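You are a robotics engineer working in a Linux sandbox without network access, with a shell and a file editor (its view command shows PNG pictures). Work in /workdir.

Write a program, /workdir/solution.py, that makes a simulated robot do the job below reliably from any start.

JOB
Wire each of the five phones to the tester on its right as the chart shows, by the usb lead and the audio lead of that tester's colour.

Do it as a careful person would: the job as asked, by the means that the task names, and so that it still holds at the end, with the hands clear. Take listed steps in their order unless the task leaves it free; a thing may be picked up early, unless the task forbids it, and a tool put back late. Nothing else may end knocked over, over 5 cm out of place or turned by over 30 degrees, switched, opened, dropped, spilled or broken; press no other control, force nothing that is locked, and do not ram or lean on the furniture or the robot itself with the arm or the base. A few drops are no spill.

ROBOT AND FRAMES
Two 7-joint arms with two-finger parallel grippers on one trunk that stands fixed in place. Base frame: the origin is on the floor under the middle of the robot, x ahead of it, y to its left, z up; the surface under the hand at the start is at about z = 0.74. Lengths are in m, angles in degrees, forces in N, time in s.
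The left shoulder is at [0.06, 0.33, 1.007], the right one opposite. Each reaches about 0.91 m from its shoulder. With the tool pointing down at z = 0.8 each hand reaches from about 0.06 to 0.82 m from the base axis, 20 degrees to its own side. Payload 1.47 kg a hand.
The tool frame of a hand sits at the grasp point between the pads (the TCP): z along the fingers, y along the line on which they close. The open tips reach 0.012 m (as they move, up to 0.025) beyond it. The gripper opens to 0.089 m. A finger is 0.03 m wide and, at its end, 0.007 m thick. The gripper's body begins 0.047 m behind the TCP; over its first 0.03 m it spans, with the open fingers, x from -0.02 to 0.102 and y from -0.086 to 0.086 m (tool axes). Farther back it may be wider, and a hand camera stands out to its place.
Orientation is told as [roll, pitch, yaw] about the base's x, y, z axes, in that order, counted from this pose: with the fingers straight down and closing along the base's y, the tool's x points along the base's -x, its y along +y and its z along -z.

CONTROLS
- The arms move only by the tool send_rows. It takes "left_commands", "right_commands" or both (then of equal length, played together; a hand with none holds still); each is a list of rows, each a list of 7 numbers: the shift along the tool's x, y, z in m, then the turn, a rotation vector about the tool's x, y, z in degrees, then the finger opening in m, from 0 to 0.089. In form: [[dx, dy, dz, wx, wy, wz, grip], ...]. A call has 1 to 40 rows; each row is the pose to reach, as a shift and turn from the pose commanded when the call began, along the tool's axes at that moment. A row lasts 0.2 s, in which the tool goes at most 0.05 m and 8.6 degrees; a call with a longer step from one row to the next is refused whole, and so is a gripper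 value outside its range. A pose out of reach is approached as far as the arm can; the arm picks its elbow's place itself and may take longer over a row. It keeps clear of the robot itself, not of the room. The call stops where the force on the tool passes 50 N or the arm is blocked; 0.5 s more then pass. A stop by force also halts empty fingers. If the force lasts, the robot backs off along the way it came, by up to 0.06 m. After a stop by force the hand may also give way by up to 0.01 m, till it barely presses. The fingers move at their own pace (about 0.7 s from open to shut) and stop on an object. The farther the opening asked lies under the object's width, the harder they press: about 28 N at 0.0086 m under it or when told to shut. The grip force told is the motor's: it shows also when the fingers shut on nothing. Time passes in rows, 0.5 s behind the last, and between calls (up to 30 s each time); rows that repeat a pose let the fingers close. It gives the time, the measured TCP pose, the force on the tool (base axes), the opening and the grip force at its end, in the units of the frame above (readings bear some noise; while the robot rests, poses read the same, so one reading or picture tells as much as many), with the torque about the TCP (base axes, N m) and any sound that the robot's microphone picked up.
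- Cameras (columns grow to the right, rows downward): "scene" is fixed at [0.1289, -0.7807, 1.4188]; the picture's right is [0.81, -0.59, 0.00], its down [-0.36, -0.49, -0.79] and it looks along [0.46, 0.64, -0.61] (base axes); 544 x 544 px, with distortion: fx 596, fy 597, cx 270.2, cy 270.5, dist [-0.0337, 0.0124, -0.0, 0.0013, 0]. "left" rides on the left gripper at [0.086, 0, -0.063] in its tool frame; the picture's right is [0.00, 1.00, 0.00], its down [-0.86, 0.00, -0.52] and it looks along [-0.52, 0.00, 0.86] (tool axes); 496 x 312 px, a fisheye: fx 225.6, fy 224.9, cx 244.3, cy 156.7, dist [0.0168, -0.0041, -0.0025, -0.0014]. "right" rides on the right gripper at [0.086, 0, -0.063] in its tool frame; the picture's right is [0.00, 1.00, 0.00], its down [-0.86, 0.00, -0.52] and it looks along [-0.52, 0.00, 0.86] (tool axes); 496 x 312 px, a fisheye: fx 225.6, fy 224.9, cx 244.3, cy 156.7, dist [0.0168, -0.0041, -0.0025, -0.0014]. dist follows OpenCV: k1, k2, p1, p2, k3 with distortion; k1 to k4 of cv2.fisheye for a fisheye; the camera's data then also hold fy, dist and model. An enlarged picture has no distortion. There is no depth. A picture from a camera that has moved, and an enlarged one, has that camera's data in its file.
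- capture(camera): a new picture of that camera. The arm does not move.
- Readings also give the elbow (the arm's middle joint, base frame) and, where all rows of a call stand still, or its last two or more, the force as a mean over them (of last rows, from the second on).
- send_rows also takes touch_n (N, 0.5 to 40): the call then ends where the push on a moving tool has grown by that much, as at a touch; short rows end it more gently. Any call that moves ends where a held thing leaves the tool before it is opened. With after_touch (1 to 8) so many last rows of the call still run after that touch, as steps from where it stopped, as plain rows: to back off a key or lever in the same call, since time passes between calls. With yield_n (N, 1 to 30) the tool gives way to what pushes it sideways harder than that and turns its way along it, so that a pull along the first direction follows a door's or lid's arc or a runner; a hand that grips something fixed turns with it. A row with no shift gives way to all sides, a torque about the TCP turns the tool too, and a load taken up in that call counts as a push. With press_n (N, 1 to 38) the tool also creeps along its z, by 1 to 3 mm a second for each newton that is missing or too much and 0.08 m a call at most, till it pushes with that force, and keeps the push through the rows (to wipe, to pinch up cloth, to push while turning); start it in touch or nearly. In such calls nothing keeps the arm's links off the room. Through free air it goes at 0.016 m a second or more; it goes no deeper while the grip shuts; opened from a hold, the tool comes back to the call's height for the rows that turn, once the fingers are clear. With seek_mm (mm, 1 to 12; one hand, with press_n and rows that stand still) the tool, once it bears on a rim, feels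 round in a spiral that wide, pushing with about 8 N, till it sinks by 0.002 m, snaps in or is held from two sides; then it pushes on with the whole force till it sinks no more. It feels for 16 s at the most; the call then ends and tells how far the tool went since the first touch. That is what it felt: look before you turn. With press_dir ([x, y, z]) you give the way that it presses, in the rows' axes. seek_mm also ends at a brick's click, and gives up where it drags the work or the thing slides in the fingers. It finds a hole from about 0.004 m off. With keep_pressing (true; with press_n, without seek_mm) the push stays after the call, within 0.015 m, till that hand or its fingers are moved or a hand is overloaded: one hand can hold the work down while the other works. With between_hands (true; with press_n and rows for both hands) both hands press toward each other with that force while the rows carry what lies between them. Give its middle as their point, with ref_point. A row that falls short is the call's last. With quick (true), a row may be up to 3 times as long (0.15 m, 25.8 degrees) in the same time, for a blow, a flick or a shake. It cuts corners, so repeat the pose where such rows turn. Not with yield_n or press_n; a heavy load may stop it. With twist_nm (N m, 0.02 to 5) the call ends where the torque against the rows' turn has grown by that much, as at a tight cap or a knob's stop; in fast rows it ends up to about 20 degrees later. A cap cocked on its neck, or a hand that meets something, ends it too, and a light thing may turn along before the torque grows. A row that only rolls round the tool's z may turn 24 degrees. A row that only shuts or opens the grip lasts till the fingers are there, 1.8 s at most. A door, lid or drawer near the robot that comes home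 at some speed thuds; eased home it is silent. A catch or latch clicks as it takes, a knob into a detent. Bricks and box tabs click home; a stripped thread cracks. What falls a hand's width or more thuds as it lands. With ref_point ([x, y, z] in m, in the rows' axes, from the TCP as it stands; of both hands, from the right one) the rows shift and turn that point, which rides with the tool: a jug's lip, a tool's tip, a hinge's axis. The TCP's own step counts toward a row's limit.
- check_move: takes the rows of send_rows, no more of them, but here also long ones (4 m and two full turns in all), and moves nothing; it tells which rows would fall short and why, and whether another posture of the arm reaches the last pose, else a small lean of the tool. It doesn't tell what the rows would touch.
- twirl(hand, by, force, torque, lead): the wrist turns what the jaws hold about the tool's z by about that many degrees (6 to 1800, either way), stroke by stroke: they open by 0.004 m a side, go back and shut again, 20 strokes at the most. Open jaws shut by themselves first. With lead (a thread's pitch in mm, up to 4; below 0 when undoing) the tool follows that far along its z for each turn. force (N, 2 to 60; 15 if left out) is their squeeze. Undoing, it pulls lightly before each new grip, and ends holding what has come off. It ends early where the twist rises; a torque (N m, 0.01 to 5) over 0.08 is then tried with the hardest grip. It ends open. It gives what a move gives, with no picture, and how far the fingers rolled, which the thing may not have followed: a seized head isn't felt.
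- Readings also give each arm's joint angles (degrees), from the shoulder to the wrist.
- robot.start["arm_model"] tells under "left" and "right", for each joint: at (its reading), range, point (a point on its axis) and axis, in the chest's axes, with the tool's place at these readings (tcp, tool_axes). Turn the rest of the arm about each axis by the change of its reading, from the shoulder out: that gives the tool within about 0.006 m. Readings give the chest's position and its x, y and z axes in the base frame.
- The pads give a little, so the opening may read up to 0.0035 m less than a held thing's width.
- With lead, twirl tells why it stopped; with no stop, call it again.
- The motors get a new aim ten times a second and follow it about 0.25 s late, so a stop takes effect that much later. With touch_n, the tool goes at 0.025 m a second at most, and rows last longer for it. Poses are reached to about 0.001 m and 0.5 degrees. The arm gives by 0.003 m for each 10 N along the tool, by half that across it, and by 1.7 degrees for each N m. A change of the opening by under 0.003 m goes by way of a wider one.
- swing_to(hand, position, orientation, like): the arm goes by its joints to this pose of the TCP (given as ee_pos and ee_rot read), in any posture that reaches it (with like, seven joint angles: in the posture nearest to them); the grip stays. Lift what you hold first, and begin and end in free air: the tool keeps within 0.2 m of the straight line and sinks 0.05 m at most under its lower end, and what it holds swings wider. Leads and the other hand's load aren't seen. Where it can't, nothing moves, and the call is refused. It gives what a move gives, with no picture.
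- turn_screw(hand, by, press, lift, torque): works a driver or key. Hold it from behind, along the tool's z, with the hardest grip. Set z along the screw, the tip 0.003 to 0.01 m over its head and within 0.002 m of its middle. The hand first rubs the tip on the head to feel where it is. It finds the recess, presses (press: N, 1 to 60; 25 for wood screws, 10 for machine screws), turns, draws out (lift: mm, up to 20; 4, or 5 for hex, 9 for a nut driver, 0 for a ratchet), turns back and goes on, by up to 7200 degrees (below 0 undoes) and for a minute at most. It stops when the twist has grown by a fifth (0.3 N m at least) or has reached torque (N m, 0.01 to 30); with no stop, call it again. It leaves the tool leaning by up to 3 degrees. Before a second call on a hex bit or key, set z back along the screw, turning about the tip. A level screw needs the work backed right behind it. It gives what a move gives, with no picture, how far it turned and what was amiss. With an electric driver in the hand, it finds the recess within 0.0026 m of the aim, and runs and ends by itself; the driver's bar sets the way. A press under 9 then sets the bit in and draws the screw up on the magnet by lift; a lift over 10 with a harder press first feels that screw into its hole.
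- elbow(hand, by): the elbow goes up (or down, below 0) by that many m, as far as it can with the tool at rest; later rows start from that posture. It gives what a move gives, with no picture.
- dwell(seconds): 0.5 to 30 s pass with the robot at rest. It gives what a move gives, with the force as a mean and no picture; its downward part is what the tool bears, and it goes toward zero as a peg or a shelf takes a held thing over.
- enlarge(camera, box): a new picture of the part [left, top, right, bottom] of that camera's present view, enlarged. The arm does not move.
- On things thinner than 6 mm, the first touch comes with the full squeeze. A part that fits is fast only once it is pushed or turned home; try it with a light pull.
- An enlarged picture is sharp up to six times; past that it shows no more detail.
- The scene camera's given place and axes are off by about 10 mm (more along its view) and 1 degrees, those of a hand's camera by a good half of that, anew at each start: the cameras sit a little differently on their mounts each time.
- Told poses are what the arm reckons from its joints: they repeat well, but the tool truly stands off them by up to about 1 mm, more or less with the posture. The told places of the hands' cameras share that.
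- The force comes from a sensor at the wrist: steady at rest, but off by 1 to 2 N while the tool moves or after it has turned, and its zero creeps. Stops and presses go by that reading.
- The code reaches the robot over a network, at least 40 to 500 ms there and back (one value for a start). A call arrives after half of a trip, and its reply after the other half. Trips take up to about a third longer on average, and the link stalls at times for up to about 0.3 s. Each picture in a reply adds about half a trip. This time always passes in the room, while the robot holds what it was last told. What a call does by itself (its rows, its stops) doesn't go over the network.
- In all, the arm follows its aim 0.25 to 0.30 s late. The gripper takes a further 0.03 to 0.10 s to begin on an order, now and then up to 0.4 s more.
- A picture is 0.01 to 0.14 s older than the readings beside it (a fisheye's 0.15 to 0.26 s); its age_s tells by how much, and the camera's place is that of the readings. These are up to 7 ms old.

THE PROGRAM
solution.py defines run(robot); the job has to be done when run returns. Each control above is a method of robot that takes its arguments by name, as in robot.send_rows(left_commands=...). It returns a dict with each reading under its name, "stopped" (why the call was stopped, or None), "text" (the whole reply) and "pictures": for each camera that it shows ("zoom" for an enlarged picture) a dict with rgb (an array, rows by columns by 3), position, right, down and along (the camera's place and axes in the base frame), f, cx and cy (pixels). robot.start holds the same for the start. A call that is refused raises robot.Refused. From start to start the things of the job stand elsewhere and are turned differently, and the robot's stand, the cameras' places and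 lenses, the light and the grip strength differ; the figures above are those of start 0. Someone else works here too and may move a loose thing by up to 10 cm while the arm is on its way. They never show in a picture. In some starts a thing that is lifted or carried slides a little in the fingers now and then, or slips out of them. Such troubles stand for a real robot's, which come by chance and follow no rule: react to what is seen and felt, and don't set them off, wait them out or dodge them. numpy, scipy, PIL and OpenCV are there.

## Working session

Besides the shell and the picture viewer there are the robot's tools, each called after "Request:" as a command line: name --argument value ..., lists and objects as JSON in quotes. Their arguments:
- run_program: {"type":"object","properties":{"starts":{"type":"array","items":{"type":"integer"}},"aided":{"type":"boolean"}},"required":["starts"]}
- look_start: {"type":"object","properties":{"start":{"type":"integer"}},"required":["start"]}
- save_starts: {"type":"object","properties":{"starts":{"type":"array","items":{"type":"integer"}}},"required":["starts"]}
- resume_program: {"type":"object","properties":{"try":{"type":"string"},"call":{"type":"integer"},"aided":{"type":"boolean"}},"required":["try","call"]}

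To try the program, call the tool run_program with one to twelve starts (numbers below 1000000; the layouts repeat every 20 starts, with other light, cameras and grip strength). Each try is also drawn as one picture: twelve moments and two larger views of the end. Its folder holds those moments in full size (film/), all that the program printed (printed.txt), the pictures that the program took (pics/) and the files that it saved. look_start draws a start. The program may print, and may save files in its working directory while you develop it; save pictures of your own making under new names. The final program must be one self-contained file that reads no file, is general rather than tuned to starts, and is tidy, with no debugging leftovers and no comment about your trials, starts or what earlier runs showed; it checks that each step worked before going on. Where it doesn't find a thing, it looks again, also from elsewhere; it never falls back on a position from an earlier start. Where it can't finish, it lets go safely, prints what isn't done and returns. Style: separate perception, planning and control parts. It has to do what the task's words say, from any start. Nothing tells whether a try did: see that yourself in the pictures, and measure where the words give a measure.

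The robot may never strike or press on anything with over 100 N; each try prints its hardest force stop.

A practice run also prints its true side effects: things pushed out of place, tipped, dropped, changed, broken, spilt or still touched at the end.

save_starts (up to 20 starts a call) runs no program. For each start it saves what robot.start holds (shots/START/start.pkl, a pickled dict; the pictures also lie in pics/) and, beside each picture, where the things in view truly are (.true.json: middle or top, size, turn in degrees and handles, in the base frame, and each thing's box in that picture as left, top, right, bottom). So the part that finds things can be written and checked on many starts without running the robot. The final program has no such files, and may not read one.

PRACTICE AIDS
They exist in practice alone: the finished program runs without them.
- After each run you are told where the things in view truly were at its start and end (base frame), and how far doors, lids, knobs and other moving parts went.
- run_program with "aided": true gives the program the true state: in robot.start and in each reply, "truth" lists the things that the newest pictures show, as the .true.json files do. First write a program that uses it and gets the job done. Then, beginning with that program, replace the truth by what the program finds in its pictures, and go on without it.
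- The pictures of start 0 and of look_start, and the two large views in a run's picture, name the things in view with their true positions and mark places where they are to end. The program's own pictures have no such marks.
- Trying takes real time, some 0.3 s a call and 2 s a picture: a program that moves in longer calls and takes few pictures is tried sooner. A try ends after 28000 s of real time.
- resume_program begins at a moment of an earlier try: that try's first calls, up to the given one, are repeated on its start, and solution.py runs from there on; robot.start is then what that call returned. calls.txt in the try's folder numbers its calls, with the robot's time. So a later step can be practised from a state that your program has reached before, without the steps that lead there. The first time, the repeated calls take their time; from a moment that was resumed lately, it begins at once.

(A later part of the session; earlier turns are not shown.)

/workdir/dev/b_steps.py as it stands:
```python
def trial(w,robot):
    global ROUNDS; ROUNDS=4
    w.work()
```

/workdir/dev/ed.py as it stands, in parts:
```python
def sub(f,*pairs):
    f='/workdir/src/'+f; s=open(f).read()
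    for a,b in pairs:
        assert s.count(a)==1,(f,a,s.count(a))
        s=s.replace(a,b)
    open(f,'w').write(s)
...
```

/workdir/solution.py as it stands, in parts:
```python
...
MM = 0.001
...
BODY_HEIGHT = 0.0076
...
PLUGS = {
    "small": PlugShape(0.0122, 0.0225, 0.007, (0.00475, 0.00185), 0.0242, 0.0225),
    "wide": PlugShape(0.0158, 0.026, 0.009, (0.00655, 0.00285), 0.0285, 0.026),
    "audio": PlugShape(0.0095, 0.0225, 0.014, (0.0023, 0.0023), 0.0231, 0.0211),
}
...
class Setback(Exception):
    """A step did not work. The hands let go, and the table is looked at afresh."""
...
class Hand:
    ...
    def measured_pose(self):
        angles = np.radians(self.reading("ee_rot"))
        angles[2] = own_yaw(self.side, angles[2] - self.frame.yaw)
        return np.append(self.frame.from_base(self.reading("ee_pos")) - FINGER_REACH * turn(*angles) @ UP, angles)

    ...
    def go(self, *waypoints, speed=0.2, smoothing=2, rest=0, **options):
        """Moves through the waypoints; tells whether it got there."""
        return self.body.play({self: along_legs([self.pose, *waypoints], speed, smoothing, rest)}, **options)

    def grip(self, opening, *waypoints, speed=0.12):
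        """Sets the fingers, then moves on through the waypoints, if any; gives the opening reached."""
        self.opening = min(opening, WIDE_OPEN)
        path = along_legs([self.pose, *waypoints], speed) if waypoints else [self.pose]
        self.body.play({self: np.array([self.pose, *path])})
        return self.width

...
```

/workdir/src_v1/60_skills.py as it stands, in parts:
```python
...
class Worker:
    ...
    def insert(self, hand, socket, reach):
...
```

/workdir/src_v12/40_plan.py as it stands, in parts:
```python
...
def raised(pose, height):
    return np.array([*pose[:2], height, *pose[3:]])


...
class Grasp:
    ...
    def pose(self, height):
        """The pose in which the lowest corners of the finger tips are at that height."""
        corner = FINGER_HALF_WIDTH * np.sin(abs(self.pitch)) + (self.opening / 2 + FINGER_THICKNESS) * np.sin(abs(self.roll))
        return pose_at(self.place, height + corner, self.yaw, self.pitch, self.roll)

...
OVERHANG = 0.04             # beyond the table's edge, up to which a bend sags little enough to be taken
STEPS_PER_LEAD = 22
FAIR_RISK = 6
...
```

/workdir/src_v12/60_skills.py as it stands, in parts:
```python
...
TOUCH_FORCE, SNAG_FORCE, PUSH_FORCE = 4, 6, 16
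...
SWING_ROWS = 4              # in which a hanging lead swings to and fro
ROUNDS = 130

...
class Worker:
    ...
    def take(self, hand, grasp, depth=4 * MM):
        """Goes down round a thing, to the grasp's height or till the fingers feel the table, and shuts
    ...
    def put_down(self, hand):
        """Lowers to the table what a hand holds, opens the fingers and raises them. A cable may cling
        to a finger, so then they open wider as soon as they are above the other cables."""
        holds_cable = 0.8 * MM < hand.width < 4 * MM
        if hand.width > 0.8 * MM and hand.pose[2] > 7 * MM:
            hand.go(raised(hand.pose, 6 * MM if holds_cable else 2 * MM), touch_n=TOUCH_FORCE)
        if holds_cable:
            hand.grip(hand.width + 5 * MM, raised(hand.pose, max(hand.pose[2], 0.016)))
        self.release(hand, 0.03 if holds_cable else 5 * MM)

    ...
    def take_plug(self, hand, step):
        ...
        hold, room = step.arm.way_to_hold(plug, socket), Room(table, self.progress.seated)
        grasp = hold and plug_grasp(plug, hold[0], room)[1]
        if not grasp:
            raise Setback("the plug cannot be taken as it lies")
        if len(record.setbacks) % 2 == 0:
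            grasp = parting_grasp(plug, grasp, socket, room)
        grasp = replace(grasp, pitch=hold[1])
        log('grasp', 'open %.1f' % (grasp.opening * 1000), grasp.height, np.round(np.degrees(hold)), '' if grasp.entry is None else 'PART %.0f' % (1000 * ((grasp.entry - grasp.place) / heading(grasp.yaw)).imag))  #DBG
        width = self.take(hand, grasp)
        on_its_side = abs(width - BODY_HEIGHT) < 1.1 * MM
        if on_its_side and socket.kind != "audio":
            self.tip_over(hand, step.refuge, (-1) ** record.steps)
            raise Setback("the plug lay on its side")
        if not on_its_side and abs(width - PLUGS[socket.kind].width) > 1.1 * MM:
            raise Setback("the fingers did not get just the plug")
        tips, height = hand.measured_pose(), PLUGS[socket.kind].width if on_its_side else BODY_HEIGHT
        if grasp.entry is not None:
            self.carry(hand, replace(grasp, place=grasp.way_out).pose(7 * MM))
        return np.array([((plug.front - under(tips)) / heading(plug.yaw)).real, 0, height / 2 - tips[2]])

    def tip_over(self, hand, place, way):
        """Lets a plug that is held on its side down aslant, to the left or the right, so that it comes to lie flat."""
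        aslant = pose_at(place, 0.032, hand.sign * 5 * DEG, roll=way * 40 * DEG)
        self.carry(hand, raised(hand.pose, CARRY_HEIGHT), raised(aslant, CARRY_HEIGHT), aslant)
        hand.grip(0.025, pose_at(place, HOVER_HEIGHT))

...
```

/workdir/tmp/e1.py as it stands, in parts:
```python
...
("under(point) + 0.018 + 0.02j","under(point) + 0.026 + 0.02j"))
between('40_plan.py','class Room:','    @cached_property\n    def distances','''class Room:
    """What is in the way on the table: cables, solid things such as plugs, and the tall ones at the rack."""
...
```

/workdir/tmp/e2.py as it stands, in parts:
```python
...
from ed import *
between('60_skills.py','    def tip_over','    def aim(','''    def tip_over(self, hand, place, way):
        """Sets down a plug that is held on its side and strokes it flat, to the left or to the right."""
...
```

```bash
cd /workdir; cat dev/res.sh dev/mkres.py; cat dev/tail.py dev/main1.py; cat dev/main_skew.py; sed -n 155,200p runs/030_start140/log.txt | cut -c1-170; grep -n -E " 37[0-9]\." runs/030_start140/calls.txt; diff -r src src_v12 && echo same
```

```text
#!/bin/bash
# res.sh RUN SURVEY ROUNDS
cd /workdir; printf 'def trial(w,robot):\n    global ROUNDS; ROUNDS=%s\n    w.work()\n' $3 > dev/b_steps.py; python3 dev/mkres.py $1 $2 dev/b_steps.py; date
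# usage: mkres.py RUN SURVEY body.py : builds solution.py that resumes at the survey; body defines trial(w, robot)
import sys,os,re; sys.path.insert(0,'dev')
from ld import *
run,n,body=sys.argv[1],int(sys.argv[2]),sys.argv[3]
rack,shots,fitted=lp(sorted(glob.glob(f'runs/{run}/cal*.pkl'))[-1])
seated=lp(f'runs/{run}/survey{n:02d}.pkl')[1]
colours=eval(re.findall(r"^rack .*(\['.*\])\)",open(f'runs/{run}/log.txt').read(),re.M)[-1])
calls=[l.split() for l in open(f'runs/{run}/calls.txt')]; names=[c[3] for c in calls]
firsts=[i for i in range(1,len(names)-4) if names[i:i+4]==['enlarge']*4 and names[i-1]!='enlarge']
main=f'''
class _Proxy:
    def __init__(s,robot):
        s._r=robot; pics={{}}
        for side in SIDES: r=robot.capture(camera=side); pics[side]=r['pictures'][side]
        s.start={{**robot.start,'pictures':pics}}
    def __getattr__(s,k): return getattr(s._r,k)
def run(robot):
    w=Worker(_Proxy(robot))
    fitted={{{', '.join(f"'{k}':(Frame(np.array({f.origin.tolist()}),{float(f.yaw)}),np.array({e.tolist()}))" for k,(f,e) in fitted.items())}}}
    sockets=sockets_of({colours})
    w.progress,w.arms=Progress(sockets),[Arm(side,fitted['left'][0]) for side in SIDES]
    w.progress.seated={{s for s in sockets if (s.colour,s.lead,s.device) in {[(s.colour,s.lead,s.device) for s in seated]}}}
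    for h in w.hands: h.use_frame(*fitted[h.side])
    w.set_up=lambda:None
    trial(w,robot)
'''
open('solution.py','w').write(src()+open('dev/tail.py').read()+open(body).read()+main)
print('resume',run,'call',calls[firsts[n-1]-1])
import pickle as _pk, time as _tm, collections as _co
_n=_co.Counter(); _t0=_tm.time()
np.set_printoptions(suppress=True,precision=4,linewidth=250)
def log(*a):
    with open('log.txt','a') as f: print(*a,file=f)
def save(name,x):
    def plain(o):
        if isinstance(o,View): return dict(_='View',picture=o.picture,position=o.position,axes=o.axes)
        if isinstance(o,(Plug,Socket,Frame)): return dict(_=type(o).__name__,**o.__dict__)
        if isinstance(o,(list,tuple,set)): return [plain(i) for i in o]
        if isinstance(o,dict) and 'rgb' not in o: return {k:plain(v) for k,v in o.items()}
        return o
    _n[name]+=1; _pk.dump(plain(x),open('%s%02d.pkl'%(name,_n[name]),'wb')); log('saved',name,_n[name],'wall %.0f'%(_tm.time()-_t0))
def mm(p):
    p=np.array(p,float); return '['+' '.join(['%.1f'%(v*1000) for v in p[:3]]+['%.1f'%(v/DEG) for v in p[3:]])+']'
def cmm(c): return '(%.1f,%.1f)'%(c.real*1000,c.imag*1000)
def short(s):
    k=s.end.socket; return k.colour[0]+k.lead[0]+k.device[0]+'/'+s.arm.side[0]+(('r' if s.flight else 'b' if s.width>0.005 else 'P' if s.landing.real<-0.175 else 'c') if isinstance(s,Move) else '')
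import os
_run=run
def run(robot):
    try: _run(robot)
    finally:
        L=open('log.txt').read().split('\n')
        print('wall %.0f cpu %.0f'%(_tm.time()-_t0,_tm.process_time()),'moves',sum(l.startswith('move') for l in L),'seeks',sum(l.startswith('seek') for l in L),'setbacks',sum(l.startswith('SETBACK') for l in L))
def run(robot):
    w=Worker(robot); w.set_up()
    for _ in range(14):
        step=Planner(w.survey(0),w.progress,w.arms).next_step(); w.progress.note(step,w.attempt(step))
        full=[c for c in COLOURS if sum(s.colour==c for s in w.progress.seated)==4]
        if full: break
    st=[s for s in w.progress.sockets if s.colour==full[0]]
    arm=max(w.arms,key=lambda a:a.outwards(1j*st[0].left)); h=w.body.hands[arm.side]
    for k,way,far in [(1,-1,0.022),(0,1,0.011),(1,1,0.016),(3,1,0.015),(0,-1,0.011),(2,-1,0.013)]:
        s=st[k]; h.opening=0.001
        p=pose_at(-0.052+1j*(s.left-way*0.012),0.027)
        w.approach(h,raised(p,HOVER_HEIGHT)); h.go(p,touch_n=4)
        h.go(pose_at(-0.052+1j*(s.left+way*(far-0.008)),0.027),speed=0.02,touch_n=6); h.go(raised(h.pose,HOVER_HEIGHT))
        log('SKEWED',s.kind,way,far)
        print(s.kind,way,len(w.check_seats(st)),end='; ')
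    w.withdraw()
    l 347.6 21 [-238.0 268.0 12.0 0.0 0.0 90.0] err [0.1 -0.1 -0.0 0.0 0.1 -0.2] F [-0.2 -0.1  0.3] w 2.4 [-81  34  92 155 -57  42 -31] e1.25   
    l 348.9 2 [-238.0 268.0 2.0 0.0 0.0 90.0] err [0.3 -0.3 -0.0 0.0 0.1 -0.2] F [-0.4 -0.2  0.9] w 2.4 [-78  33  88 155 -58  40 -30] e1.25   
    l 350.6 3 [-238.0 268.0 16.0 0.0 0.0 90.0] err [0.2 -0.2 0.3 0.0 0.1 -0.2] F [-0.4  0.   0.4] w 6.9 [-83  34  94 155 -56  43 -31] e1.25   
    l 352.9 5 [-238.0 268.0 75.0 0.0 0.0 90.0] err [0.1 -0.3 0.2 -0.1 0.1 -0.2] F [ 0.  -0.5  0.1] w 56.4 [-94  42 110 153 -49  56 -34] e1.24   
    l 356.8 15 [-140.0 240.0 280.0 0.0 15.0 0.0] err [-0.5 -0.7 0.1 -0.1 0.0 -0.2] F [-2.9  0.  -3.2] w 88.5 [ -53   52  106   96  -38  108 -126] e1.20   
    r 356.8 15 [-140.0 -240.0 280.0 0.0 15.0 0.0] err [0.1 0.1 0.4 0.0 -0.2 -0.2] F [ 0.9 -0.8 -0.8] w 88.8 [ -72   42  104  101  -31  103 -143] e1.23   
saved survey 8 wall 553
leads [('ru', [('(-103.6,307.2)', -15), ('(-130.4,249.4)', -6)]), ('yu', [('(-237.6,374.0)', 17), ('(-230.0,351.6)', 15)])]
offers rup/l:0.8 put/r(2)<bat/rP:14.1 rup/lr:14.9 pup/rr(7)<bat/rP:18.8 pap/rr(7)<bat/rP:21.2 pat/r(5)<bat/rP:22.9 yap/lb(7)<gap/lP:23.8 yap/lr(7)<gap/lP:24.2 yap/l(8)<ga
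    l 371.0 9 [-109.7 308.7 75.0 0.0 0.0 -14.6] err [0.2 0.2 0.4 -0.1 0.0 -0.2] F [-2.8 -0.8 -4.4] w 59.7 [ -72   68   95  128  -70   80 -139] e1.12   
    r 371.0 9 [-181.6 -396.5 300.0 0.0 0.0 -20.0] err [0.4 -0.1 0.1 -0.1 0.3 0.5] F [ 0.6 -0.5 -0.2] w 88.8 [-109   54  125  117  -42   99 -137] e1.20   
saved close 8 wall 580
close rup/l was (-103.6,307.2) -15 [('(-102.3,306.8)', -15, '23.8x12.8 m0.14')]
grasp open 21.8 None [-15.   0.] 
    l 374.3 8 [-108.2 308.4 8.0 0.0 0.0 -15.0] err [-0.8 0.8 -0.2 0.3 0.0 0.3] F [-3.4 -0.7 -4.5] w 21.6 [ -69   71   85  129  -78   75 -137] e1.10   
    l 376.8 7 [-108.2 308.4 -4.0 0.0 0.0 -15.0] err [-0.1 0.4 3.1 0.2 0.0 0.3] F [0.1 0.4 0.3] w 21.6 [ -68   72   84  129  -79   74 -137] e1.09 stopped in row 7 (left ha
    l 378.3 2 [-108.3 308.8 -0.9 0.2 0.0 -14.7] err [0.0 -0.1 -0.1 0.1 0.0 0.0] F [ 0.2  0.  -0.4] w 13.5 [ -68   72   84  129  -79   74 -137] e1.09   
SETBACK rup/l the fingers did not get just the plug
    l 380.7 6 [-108.3 308.8 75.0 0.2 0.0 -14.7] err [0.1 0.4 -0.1 0.1 0.0 0.0] F [ 0.1  0.  -0.4] w 18.3 [ -71   68   94  128  -70   80 -139] e1.12   
    l 383.5 9 [-140.0 240.0 280.0 0.0 15.0 0.0] err [0.1 -0.0 -0.1 -0.1 -0.1 -0.1] F [0.1 0.9 1.1] w 88.8 [ -54   51  105   96  -37  107 -127] e1.20   
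    r 383.5 9 [-140.0 -240.0 280.0 0.0 15.0 0.0] err [-0.2 0.2 0.2 0.1 0.0 -0.0] F [ 1.  -1.1 -0.5] w 88.8 [ -72   41  103  101  -30  102 -144] e1.24   
saved survey 9 wall 596
leads [('ru', [('(-103.3,306.7)', -14), ('(-130.0,249.2)', -6)]), ('yu', [('(-237.3,374.0)', 17), ('(-229.7,351.6)', 15)])]
offers rut/l:3.8 put/r(2)<bat/rP:14.0 rup/lr:14.9 pup/rr(7)<bat/rP:18.8 pap/rr(6)<bat/rP:20.7 pat/r(5)<bat/rP:22.9 yap/lb(7)<gap/lP:23.9 yap/lr(7)<gap/lP:24.2 yap/l(8)<ga
    l 398.0 8 [-134.6 249.7 75.0 0.0 0.0 -6.0] err [-0.4 0.8 0.1 0.2 0.2 0.1] F [0.4 0.4 0.2] w 60.0 [ -66   63   94  130  -66   76 -123] e1.14   
    r 398.0 8 [-181.6 -396.5 300.0 0.0 0.0 -20.0] err [-0.3 0.2 0.1 -0.1 0.1 -0.1] F [ 0.5 -0.5 -0.3] w 88.8 [-109   54  125  117  -42   99 -136] e1.20   
saved close 9 wall 616
close rut/l was (-130.0,249.2) -6 [('(-129.3,249.5)', -6, '27.6x16.1 m0.10')]
grasp open 25.1 None [-6.  0.] 
    l 401.4 8 [-133.5 250.0 8.0 0.0 0.0 -6.3] err [-0.1 -0.2 -0.4 -0.1 -0.1 -0.2] F [0.1 0.2 0.3] w 24.9 [ -62   66   84  132  -76   70 -121] e1.12   
    l 403.7 7 [-133.5 250.0 -4.0 0.0 0.0 -6.3] err [0.1 -0.3 3.0 -0.1 -0.1 -0.2] F [-0.1  0.   0.5] w 24.9 [ -62   66   82  132  -76   69 -120] e1.12 stopped in row 7 (le
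    l 405.3 2 [-133.3 249.7 -1.0 -0.1 -0.1 -6.4] err [0.0 0.1 0.0 0.0 0.0 0.0] F [0.5 0.1 0. ] w 15.9 [ -62   66   82  132  -76   69 -120] e1.12   
    l 406.7 2 [-133.3 249.7 7.0 -0.1 -0.1 -6.4] err [0.0 0.3 -0.2 0.0 0.0 0.0] F [ 0.3 -0.3  0.1] w 15.9 [ -62   66   83  132  -75   69 -121] e1.12   
    l 413.1 15 [-64.0 289.5 31.0 0.0 -0.1 0.0] err [0.1 0.5 0.1 0.0 0.1 -0.2] F [0.5 0.2 0.1] w 15.9 [ -60   65   83  119  -71   72 -126] e1.12   
saved held 3 wall 637
fit (1.1,-0.9) yaw -0.3 28.7x16.7 m0.20
held reach [17.9 0.0 4.8] plug [0.5 -0.4 0.5] droop -1.0 mouth [0.0 -0.1 0.1]
    l 418.4 18 [-11.3 289.8 30.5 0.0 -0.1 0.0] err [-4.9 -0.0 0.2 0.2 0.4 0.1] F [-11.    1.2   4.2] w 15.9 [ -53   67   80  108  -70   74 -130] e1.11  snap 
push True [2.1 -0.0 0.2 0.2 0.4 0.1]
    l 419.7 1 [-16.2 289.8 30.7 0.2 0.3 0.1] err [0.0 0.0 0.1 0.0 0.0 0.0] F [-0.5 -0.3  0.3] w 15.9 [ -53   67   80  108  -70   74 -130] e1.11   
    l 421.6 4 [-16.2 289.8 75.0 0.2 0.3 0.1] err [-0.1 0.7 0.7 0.0 -0.1 0.5] F [ 0.2 -0.2 -0.3] w 20.7 [ -54   64   85  107  -67   79 -130] e1.13   
    l 424.3 9 [-140.0 240.0 280.0 0.0 15.0 0.0] err [-0.6 -0.9 -0.3 0.2 -0.1 0.2] F [-0.1  0.3  0.4] w 88.8 [ -54   51  105   96  -38  107 -126] e1.20   
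    r 424.3 9 [-140.0 -240.0 280.0 0.0 15.0 0.0] err [-0.0 0.0 0.1 -0.1 -0.1 -0.3] F [ 0.9 -0.8 -0.9] w 88.8 [ -72   41  104  101  -31  103 -143] e1.24   
saved survey 10 wall 657
leads [('ru', [('(-77.4,339.3)', 9)]), ('yu', [('(-237.5,374.1)', 17), ('(-229.9,351.7)', 15)])]
offers rup/l:-16.0 put/r(2)<bat/rP:13.9 pup/rr(7)<bat/rP:18.7 pap/rr(7)<bat/rP:21.1 pat/r(5)<bat/rP:22.8 yap/lb(7)<gap/lP:23.9 yap/lr(7)<gap/lP:24.2 yap/l(8)<gap/lP:25.5 
145:145 371.0 s send_rows
146:146 371.4 s enlarge
147:147 374.3 s send_rows
148:148 376.8 s send_rows
149:149 378.3 s send_rows
same
```

```bash
cd /workdir; python3 - <<'EOF'
import sys; sys.path.insert(0,'dev')
from ed import *
sub('60_skills.py',
("""        width = self.take(hand, grasp)
        on_its_side =""",
"""        width, flat = self.take(hand, grasp), PLUGS[socket.kind].width
        if socket.kind != "audio" and grasp.height is None and flat + MM < width < np.hypot(flat, BODY_HEIGHT) + 0.3 * MM:
            width = self.press_flat(hand, grasp, flat)
        on_its_side ="""),
("""        if not on_its_side and abs(width - PLUGS[socket.kind].width) > 1.1 * MM:
            raise Setback("the fingers did not get just the plug")
        tips, height = hand.measured_pose(), PLUGS[socket.kind].width if on_its_side else BODY_HEIGHT
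""",
"""        if not on_its_side and abs(width - flat) > 1.1 * MM:
            raise Setback("the fingers did not get just the plug")
        tips, height = hand.measured_pose(), flat if on_its_side else BODY_HEIGHT
"""),
("""    def tip_over(self, hand, place, way):""",
"""    def press_flat(self, hand, grasp, flat):
        \"\"\"Takes anew a plug that its twisted cable holds aslant: lightly and high up, so that it rolls flat
        between the fingers as they go down to the table. Gives its width.\"\"\"
        hand.grip(hand.width + 4 * MM, raised(hand.pose, hand.pose[2] + 5 * MM))
        hand.grip(flat - 0.7 * MM)
        hand.go(raised(hand.pose, grasp.pose(-5 * MM)[2]), speed=0.008, smoothing=1, rest=1, touch_n=PUSH_FORCE)
        hand.grip(0.0)
        hand.go(hand.measured_pose(), smoothing=1)
        return hand.width

    def tip_over(self, hand, place, way):"""),
("""        if hand.width > 0.8 * MM and hand.pose[2] > 7 * MM:""",
"""        if hand.width > 0.8 * MM and hand.pose[2] > 0.011:"""),
)
sub('40_plan.py',("STEPS_PER_LEAD = 22","STEPS_PER_LEAD = 36"))
sub('60_skills.py',("ROUNDS = 130","ROUNDS = 150"))
EOF
sed -n 140,146p runs/030_start140/calls.txt; bash dev/res.sh 030_start140 8 1; grep -n "def trial" -A3 solution.py; grep -n -B14 -A6 "SETBACK" runs/035_start172/log.txt | tail -24 | cut -c1-140
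```

```text
140 356.8 s send_rows
141 357.2 s enlarge
142 357.8 s enlarge
143 358.4 s enlarge
144 358.9 s enlarge
145 371.0 s send_rows
146 371.4 s enlarge
resume 030_start140 call ['140', '356.8', 's', 'send_rows']
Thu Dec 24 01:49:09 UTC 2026
2025:def trial(w,robot):
2026-    global ROUNDS; ROUNDS=1
2027-    w.work()
2028-
788:SETBACK rat/l the fingers did not get just the plug
789-    l 1411.2 3 [-134.6 -121.5 16.0 0.0 0.0 -15.0] err [-0.2 -0.5 0.2 0.1 0.0 -0.0] F [ 0.   0.2 -0.1] w 7.2 [  18   60   39   66  -37   
790-    l 1413.5 5 [-134.6 -121.5 75.0 0.0 0.0 -15.0] err [-0.1 -0.3 0.3 0.0 0.0 -0.0] F [ 0.   0.2 -0.3] w 37.1 [  18   57   43   64  -37  
791-    l 1416.9 13 [-140.0 240.0 280.0 0.0 15.0 0.0] err [0.4 -0.1 0.3 0.0 0.1 -0.1] F [ 0.1 -0.6  1. ] w 88.7 [ -25   28   48   73  -16  1
792-    r 1416.9 13 [-140.0 -240.0 280.0 0.0 15.0 0.0] err [0.3 -0.3 -1.0 -0.3 0.1 -0.2] F [0.5 0.5 0.4] w 88.7 [ -33   37   67   72  -27  1
793-saved survey 39 wall 1750
794-leads [('ra', [None, ('(-121.1,-99.8)', -11)])]
--
853-offers rap/l:-18.5
854-    l 1532.1 9 [-100.8 366.3 75.0 0.0 0.0 37.7] err [0.4 0.7 -0.2 0.0 0.0 -0.1] F [0.7 0.3 1.4] w 60.0 [ -59   44   66  106  -46   62 -1
855-    r 1532.1 9 [-282.1 -446.7 300.0 0.0 0.0 -20.0] err [-0.2 -0.3 0.2 -0.1 0.0 0.1] F [0.  1.2 1. ] w 88.7 [-123   41  128  118  -31   9
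856-saved close 42 wall 1881
857-close rap/l was (-95.7,370.3) 38 [('(-95.1,370.9)', 38, '22.1x9.4 m0.26')]
858-grasp open 27.4 0.003 [38.  0.] PART -1
859-    l 1534.7 5 [-100.0 365.9 50.0 0.0 0.0 37.5] err [-0.3 0.0 -0.0 0.0 0.0 0.1] F [0.5 0.3 1.7] w 0.0 [ -58   46   63  107  -48   59 -11
860-    l 1537.2 8 [-100.0 365.9 10.1 0.0 0.0 37.5] err [0.0 -0.5 0.5 0.0 -0.1 0.1] F [0.4 0.1 0.5] w 0.0 [ -56   50   60  108  -53   56 -11
861-    l 1538.2 1 [-100.7 366.7 10.1 0.0 0.0 37.5] err [0.1 0.2 0.7 0.0 -0.1 0.2] F [ 0.4 -0.2  0.5] w 0.0 [ -56   50   60  108  -53   56 -
862-    l 1539.7 2 [-100.7 366.7 10.1 0.0 0.0 37.5] err [0.0 0.1 -0.2 0.0 0.0 0.1] F [-0.2 -0.1  0.2] w 26.7 [ -56   50   60  108  -53   56 
863-    l 1541.3 4 [-100.7 366.7 3.0 0.0 0.0 37.5] err [0.1 0.3 1.4 -0.1 -0.1 0.1] F [0.1 0.1 2.8] w 26.7 [ -56   50   59  108  -53   55 -11
864-    l 1543.2 2 [-100.7 366.7 3.0 0.0 0.0 37.5] err [0.2 0.2 0.9 0.1 0.1 -0.0] F [-0.5  5.1  4.5] w 9.3 [ -55   50   59  107  -53   56 -1
865-    l 1544.2 1 [-100.7 366.7 7.0 0.0 0.0 37.5] err [-0.2 0.0 0.1 0.1 0.0 0.1] F [ 1.1 -0.4  0.3] w 9.6 [ -56   50   59  108  -53   56 -1
866-    l 1545.9 4 [-119.9 350.7 7.0 0.0 0.0 37.5] err [14.3 9.1 3.4 -0.4 -0.7 0.3] F [2.3 0.  1. ] w 9.6 [ -56   48   60  110  -53   54 -11
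867:SETBACK rap/l the lead is caught or has slipped
868-    l 1546.1 2 [-105.6 359.8 2.0 -0.4 -0.7 37.8] err [-280.3 -111.2 203.3 -47.9 41.8 7.8] F [ 503665.8 -504666.7 -388678.1] w 20.9 [ -96
```

Request:
resume_program --try "030_start140" --call 140

```text
start 140: the program ran to its end; ended at 403 s after 23 calls; force stops 0; side effects: none; picture: runs/036_start140/film.png
truly, at the start (base frame, m): red charging lead middle [0.37, 0.101, 0.743]; red small usb plug middle [0.468, 0.123, 0.744], turned -90.0 degrees; red wide usb plug middle [0.468, 0.081, 0.744], turned -90.0 degrees; red audio lead middle [0.34, 0.16, 0.742]; red audio plug middle [0.433, 0.205, 0.744], turned -76.0 degrees; red audio plug middle [0.443, 0.164, 0.744], turned -76.0 degrees; yellow charging lead middle [0.398, 0.369, 0.742]; yellow small usb plug middle [0.495, 0.345, 0.744], turned -116.0 degrees; yellow wide usb plug middle [0.477, 0.307, 0.744], turned -116.0 degrees; yellow audio lead middle [0.387, 0.027, 0.742]; yellow audio plug middle [0.489, 0.011, 0.744], turned -110.0 degrees; yellow audio plug middle [0.474, -0.029, 0.744], turned -109.0 degrees; green charging lead middle [0.405, -0.165, 0.742]; green small usb plug middle [0.504, -0.15, 0.744], turned -93.0 degrees; green wide usb plug middle [0.501, -0.192, 0.744], turned -93.0 degrees; green audio lead middle [0.44, 0.123, 0.742]
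truly, at the end (base frame, m): red charging lead middle [0.455, 0.291, 0.755]; red small usb plug middle [0.589, 0.306, 0.776], turned -90.0 degrees; red wide usb plug middle [0.48, 0.21, 0.744], turned -131.0 degrees; red audio lead middle [0.497, 0.272, 0.759]; red audio plug middle [0.593, 0.332, 0.776], turned -90.0 degrees; red audio plug middle [0.593, 0.215, 0.776], turned -90.0 degrees; yellow charging lead middle [0.276, 0.293, 0.734]; yellow small usb plug middle [0.364, 0.332, 0.744], turned -73.0 degrees; yellow wide usb plug middle [0.372, 0.31, 0.744], turned -75.0 degrees; yellow audio lead middle [0.386, 0.023, 0.742]; yellow audio plug middle [0.489, 0.011, 0.744], turned -110.0 degrees; yellow audio plug middle [0.474, -0.029, 0.744], turned -109.0 degrees; green charging lead middle [0.405, -0.165, 0.742]; green small usb plug middle [0.504, -0.15, 0.744], turned -93.0 degrees; green wide usb plug middle [0.501, -0.192, 0.744], turned -93.0 degrees; green audio lead middle [0.44, 0.123, 0.742]
```

```bash
cd /workdir; cut -c1-200 runs/036_start140/log.txt | tail -32
```

```text
    l 359.7 4 [-140.0 240.0 280.0 0.0 15.0 0.0] err [0.2 -0.1 -0.1 -0.1 0.0 -0.2] F [-2.9  0.1 -3.3] w 88.5 [ -53   52  106   96  -38  108 -126] e1.20   
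    r 359.7 4 [-140.0 -240.0 280.0 0.0 15.0 0.0] err [0.2 -0.2 -0.5 -0.3 0.2 0.2] F [ 1.1 -1.1 -0.8] w 88.8 [ -71   42  103  100  -32  103 -143] e1.23   
saved survey 1 wall 341
leads []
offers rup/l:0.8 rup/lr:2.9 put/r(2)<bat/rP:14.1 pup/rr(7)<bat/rP:18.8 pap/rr(7)<bat/rP:21.2 pat/r(5)<bat/rP:22.9 yap/lb(7)<gap/lP:23.9 yup/lc(11)<gap/lP:24.1 yap/lr(7)<gap/lP:24.2 yap/l(8)<gap/lP:25.
    l 371.8 9 [-109.5 308.7 75.0 0.0 0.0 -14.5] err [-0.0 1.1 -0.5 0.1 0.1 0.3] F [-2.9 -0.8 -4.5] w 59.7 [ -72   68   94  128  -70   80 -139] e1.12   
    r 371.8 9 [-181.6 -396.5 300.0 0.0 0.0 -20.0] err [-0.7 0.4 -0.6 0.3 0.0 -0.1] F [ 0.5 -0.3 -0.2] w 88.8 [-109   55  126  117  -42   99 -136] e1.20   
saved close 1 wall 355
close rup/l was (-103.6,307.1) -14 [('(-102.1,306.9)', -15, '23.8x12.8 m0.14')]
grasp open 21.8 None [-15.   0.] 
    l 375.0 8 [-108.0 308.4 8.0 0.0 0.0 -14.9] err [-0.4 0.5 0.6 0.1 0.1 0.2] F [-3.  -0.8 -4.6] w 21.6 [ -69   71   85  129  -78   75 -137] e1.10   
    l 377.5 7 [-108.0 308.4 -4.0 0.0 0.0 -14.9] err [0.0 0.1 3.0 0.1 0.0 0.2] F [0.1 0.1 0.4] w 21.6 [ -68   72   84  129  -79   74 -137] e1.09 stopped in row 7 (left hand): the force on the tool chan
    l 379.0 2 [-108.0 308.6 -1.0 0.1 0.0 -14.7] err [-0.1 0.1 0.0 0.0 0.0 0.0] F [-0.2  0.1  0.1] w 13.5 [ -68   72   84  129  -79   74 -137] e1.09   
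    l 380.7 3 [-108.0 308.6 4.0 0.1 0.0 -14.7] err [-0.3 -0.3 -0.3 0.0 0.0 0.0] F [ 0.2  0.2 -0.3] w 17.1 [ -69   71   84  129  -79   74 -137] e1.10   
    l 382.3 2 [-108.0 308.6 4.0 0.1 0.0 -14.7] err [-0.1 -0.2 -0.2 0.0 0.0 0.0] F [0.4 0.2 0.1] w 12.9 [ -69   71   84  129  -79   74 -137] e1.10   
    l 384.6 7 [-108.0 308.6 -5.0 0.1 0.0 -14.7] err [0.4 0.1 4.0 0.0 0.0 0.0] F [-3.2  2.5  9.7] w 12.3 [ -68   72   84  129  -79   74 -137] e1.10   
    l 386.1 2 [-108.0 308.6 -5.0 0.1 0.0 -14.7] err [0.5 -0.2 4.0 -0.1 0.0 -0.1] F [-1.8  0.7  8.6] w 12.3 [ -68   72   84  129  -79   74 -137] e1.09   
    l 387.2 1 [-107.5 308.3 -1.0 0.0 0.0 -14.8] err [0.0 0.0 0.0 0.1 0.0 0.1] F [-0.3  0.   1.1] w 12.3 [ -68   71   84  129  -79   74 -137] e1.09   
    l 388.6 2 [-107.5 308.3 7.0 0.0 0.0 -14.8] err [-0.2 -0.1 -0.3 0.1 0.0 0.1] F [-0.2 -0.2 -0.2] w 12.3 [ -69   71   85  129  -78   74 -137] e1.10   
    l 394.1 14 [-63.5 348.3 31.0 0.0 0.0 0.0] err [-0.2 0.1 -0.3 -0.1 0.0 -0.5] F [0.7 0.3 0.6] w 12.3 [ -69   70   86  120  -74   76 -132] e1.10   
saved held 1 wall 383
fit (-0.6,-1.3) yaw -1.8 24.0x12.9 m0.24
held reach [17.5 0.0 4.8] plug [-0.6 -0.2 0.0] droop 1.0 mouth [0.0 0.2 -0.1]
    l 399.7 18 [-9.9 348.6 31.0 0.0 0.0 0.0] err [-5.7 -0.0 0.1 0.2 0.0 0.3] F [-1.1  0.  -1. ] w 12.3 [ -61   71   83  109  -74   78 -134] e1.10 stopped in row 18 (left hand): the force on the tool c
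push True [1.3 -0.0 0.1 0.2 0.0 0.3]
    l 400.9 1 [-15.6 348.6 31.1 0.2 0.0 0.3] err [0.0 0.0 0.0 0.0 0.0 0.0] F [-1.   0.1 -0.6] w 12.3 [ -61   71   83  109  -74   78 -134] e1.10   
    l 402.8 4 [-15.6 348.6 75.0 0.2 0.0 0.3] err [0.2 0.6 0.3 0.0 0.0 0.0] F [ 0.2 -0.2  0.2] w 17.7 [ -62   67   87  108  -69   81 -136] e1.12   
```

```bash
cd /workdir; python3 - <<'EOF'
import sys; sys.path.insert(0,'dev')
from ed import *
sub('60_skills.py',("grasp.pose(-5 * MM)[2]","grasp.pose(-4 * MM)[2]"))
EOF
rm -rf src_v13; cp -r src src_v13; python3 dev/clean.py; cp solution.py tmp/clean_v13.py; grep -c DBG solution.py; grep -n -E "log\(|save\(|open\(|pickle" solution.py; python3 -c "import solution; print('ok')"; diff tmp/final_034.py solution.py
```

```text
once: ['__str__']
unknown: set()
lines 1980 long: []
io: ['log(', 'print(', 'print(', 'print(']
0
348:    face = np.log(cv2.GaussianBlur(face, (0, 0), 1) + 12)
ok
762a763,769
> def without_cables(grid, strength):
>     """The strength of a colour at thick things only."""
>     side = 2 * grid.cells(2.4 * MM) + 1
>     thick = cv2.morphologyEx(cv2.morphologyEx(strength, cv2.MORPH_CLOSE, disc(2)), cv2.MORPH_OPEN, np.ones((side, side), np.uint8))
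>     return strength * (cv2.dilate(thick, disc(3)) > 0.35)
> 
> 
768c775,776
<     own = patch.grid.read(patch.strengths[COLOURS.index(socket.colour)], rear + lattice(aheads, lefts)).reshape(len(aheads), -1)
---
>     bodies = without_cables(patch.grid, patch.strengths[COLOURS.index(socket.colour)])
>     own = patch.grid.read(bodies, rear + lattice(aheads, lefts)).reshape(len(aheads), -1)
1047c1055
< STEPS_PER_LEAD = 22
---
> STEPS_PER_LEAD = 36
1576c1584
< ROUNDS = 130
---
> ROUNDS = 150
1760c1768
<         if hand.width > 0.8 * MM and hand.pose[2] > 7 * MM:
---
>         if hand.width > 0.8 * MM and hand.pose[2] > 0.011:
1829c1837,1839
<         width = self.take(hand, grasp)
---
>         width, flat = self.take(hand, grasp), PLUGS[socket.kind].width
>         if socket.kind != "audio" and grasp.height is None and flat + MM < width < np.hypot(flat, BODY_HEIGHT) + 0.3 * MM:
>             width = self.press_flat(hand, grasp, flat)
1834c1844
<         if not on_its_side and abs(width - PLUGS[socket.kind].width) > 1.1 * MM:
---
>         if not on_its_side and abs(width - flat) > 1.1 * MM:
1836c1846
<         tips, height = hand.measured_pose(), PLUGS[socket.kind].width if on_its_side else BODY_HEIGHT
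---
>         tips, height = hand.measured_pose(), flat if on_its_side else BODY_HEIGHT
1839a1850,1859
> 
>     def press_flat(self, hand, grasp, flat):
>         """Takes anew a plug that its twisted cable holds aslant: lightly and high up, so that it rolls flat
>         between the fingers as they go down to the table. Gives its width."""
>         hand.grip(hand.width + 4 * MM, raised(hand.pose, hand.pose[2] + 5 * MM))
>         hand.grip(flat - 0.7 * MM)
>         hand.go(raised(hand.pose, grasp.pose(-4 * MM)[2]), speed=0.008, smoothing=1, rest=1, touch_n=PUSH_FORCE)
>         hand.grip(0.0)
>         hand.go(hand.measured_pose(), smoothing=1)
>         return hand.width
```

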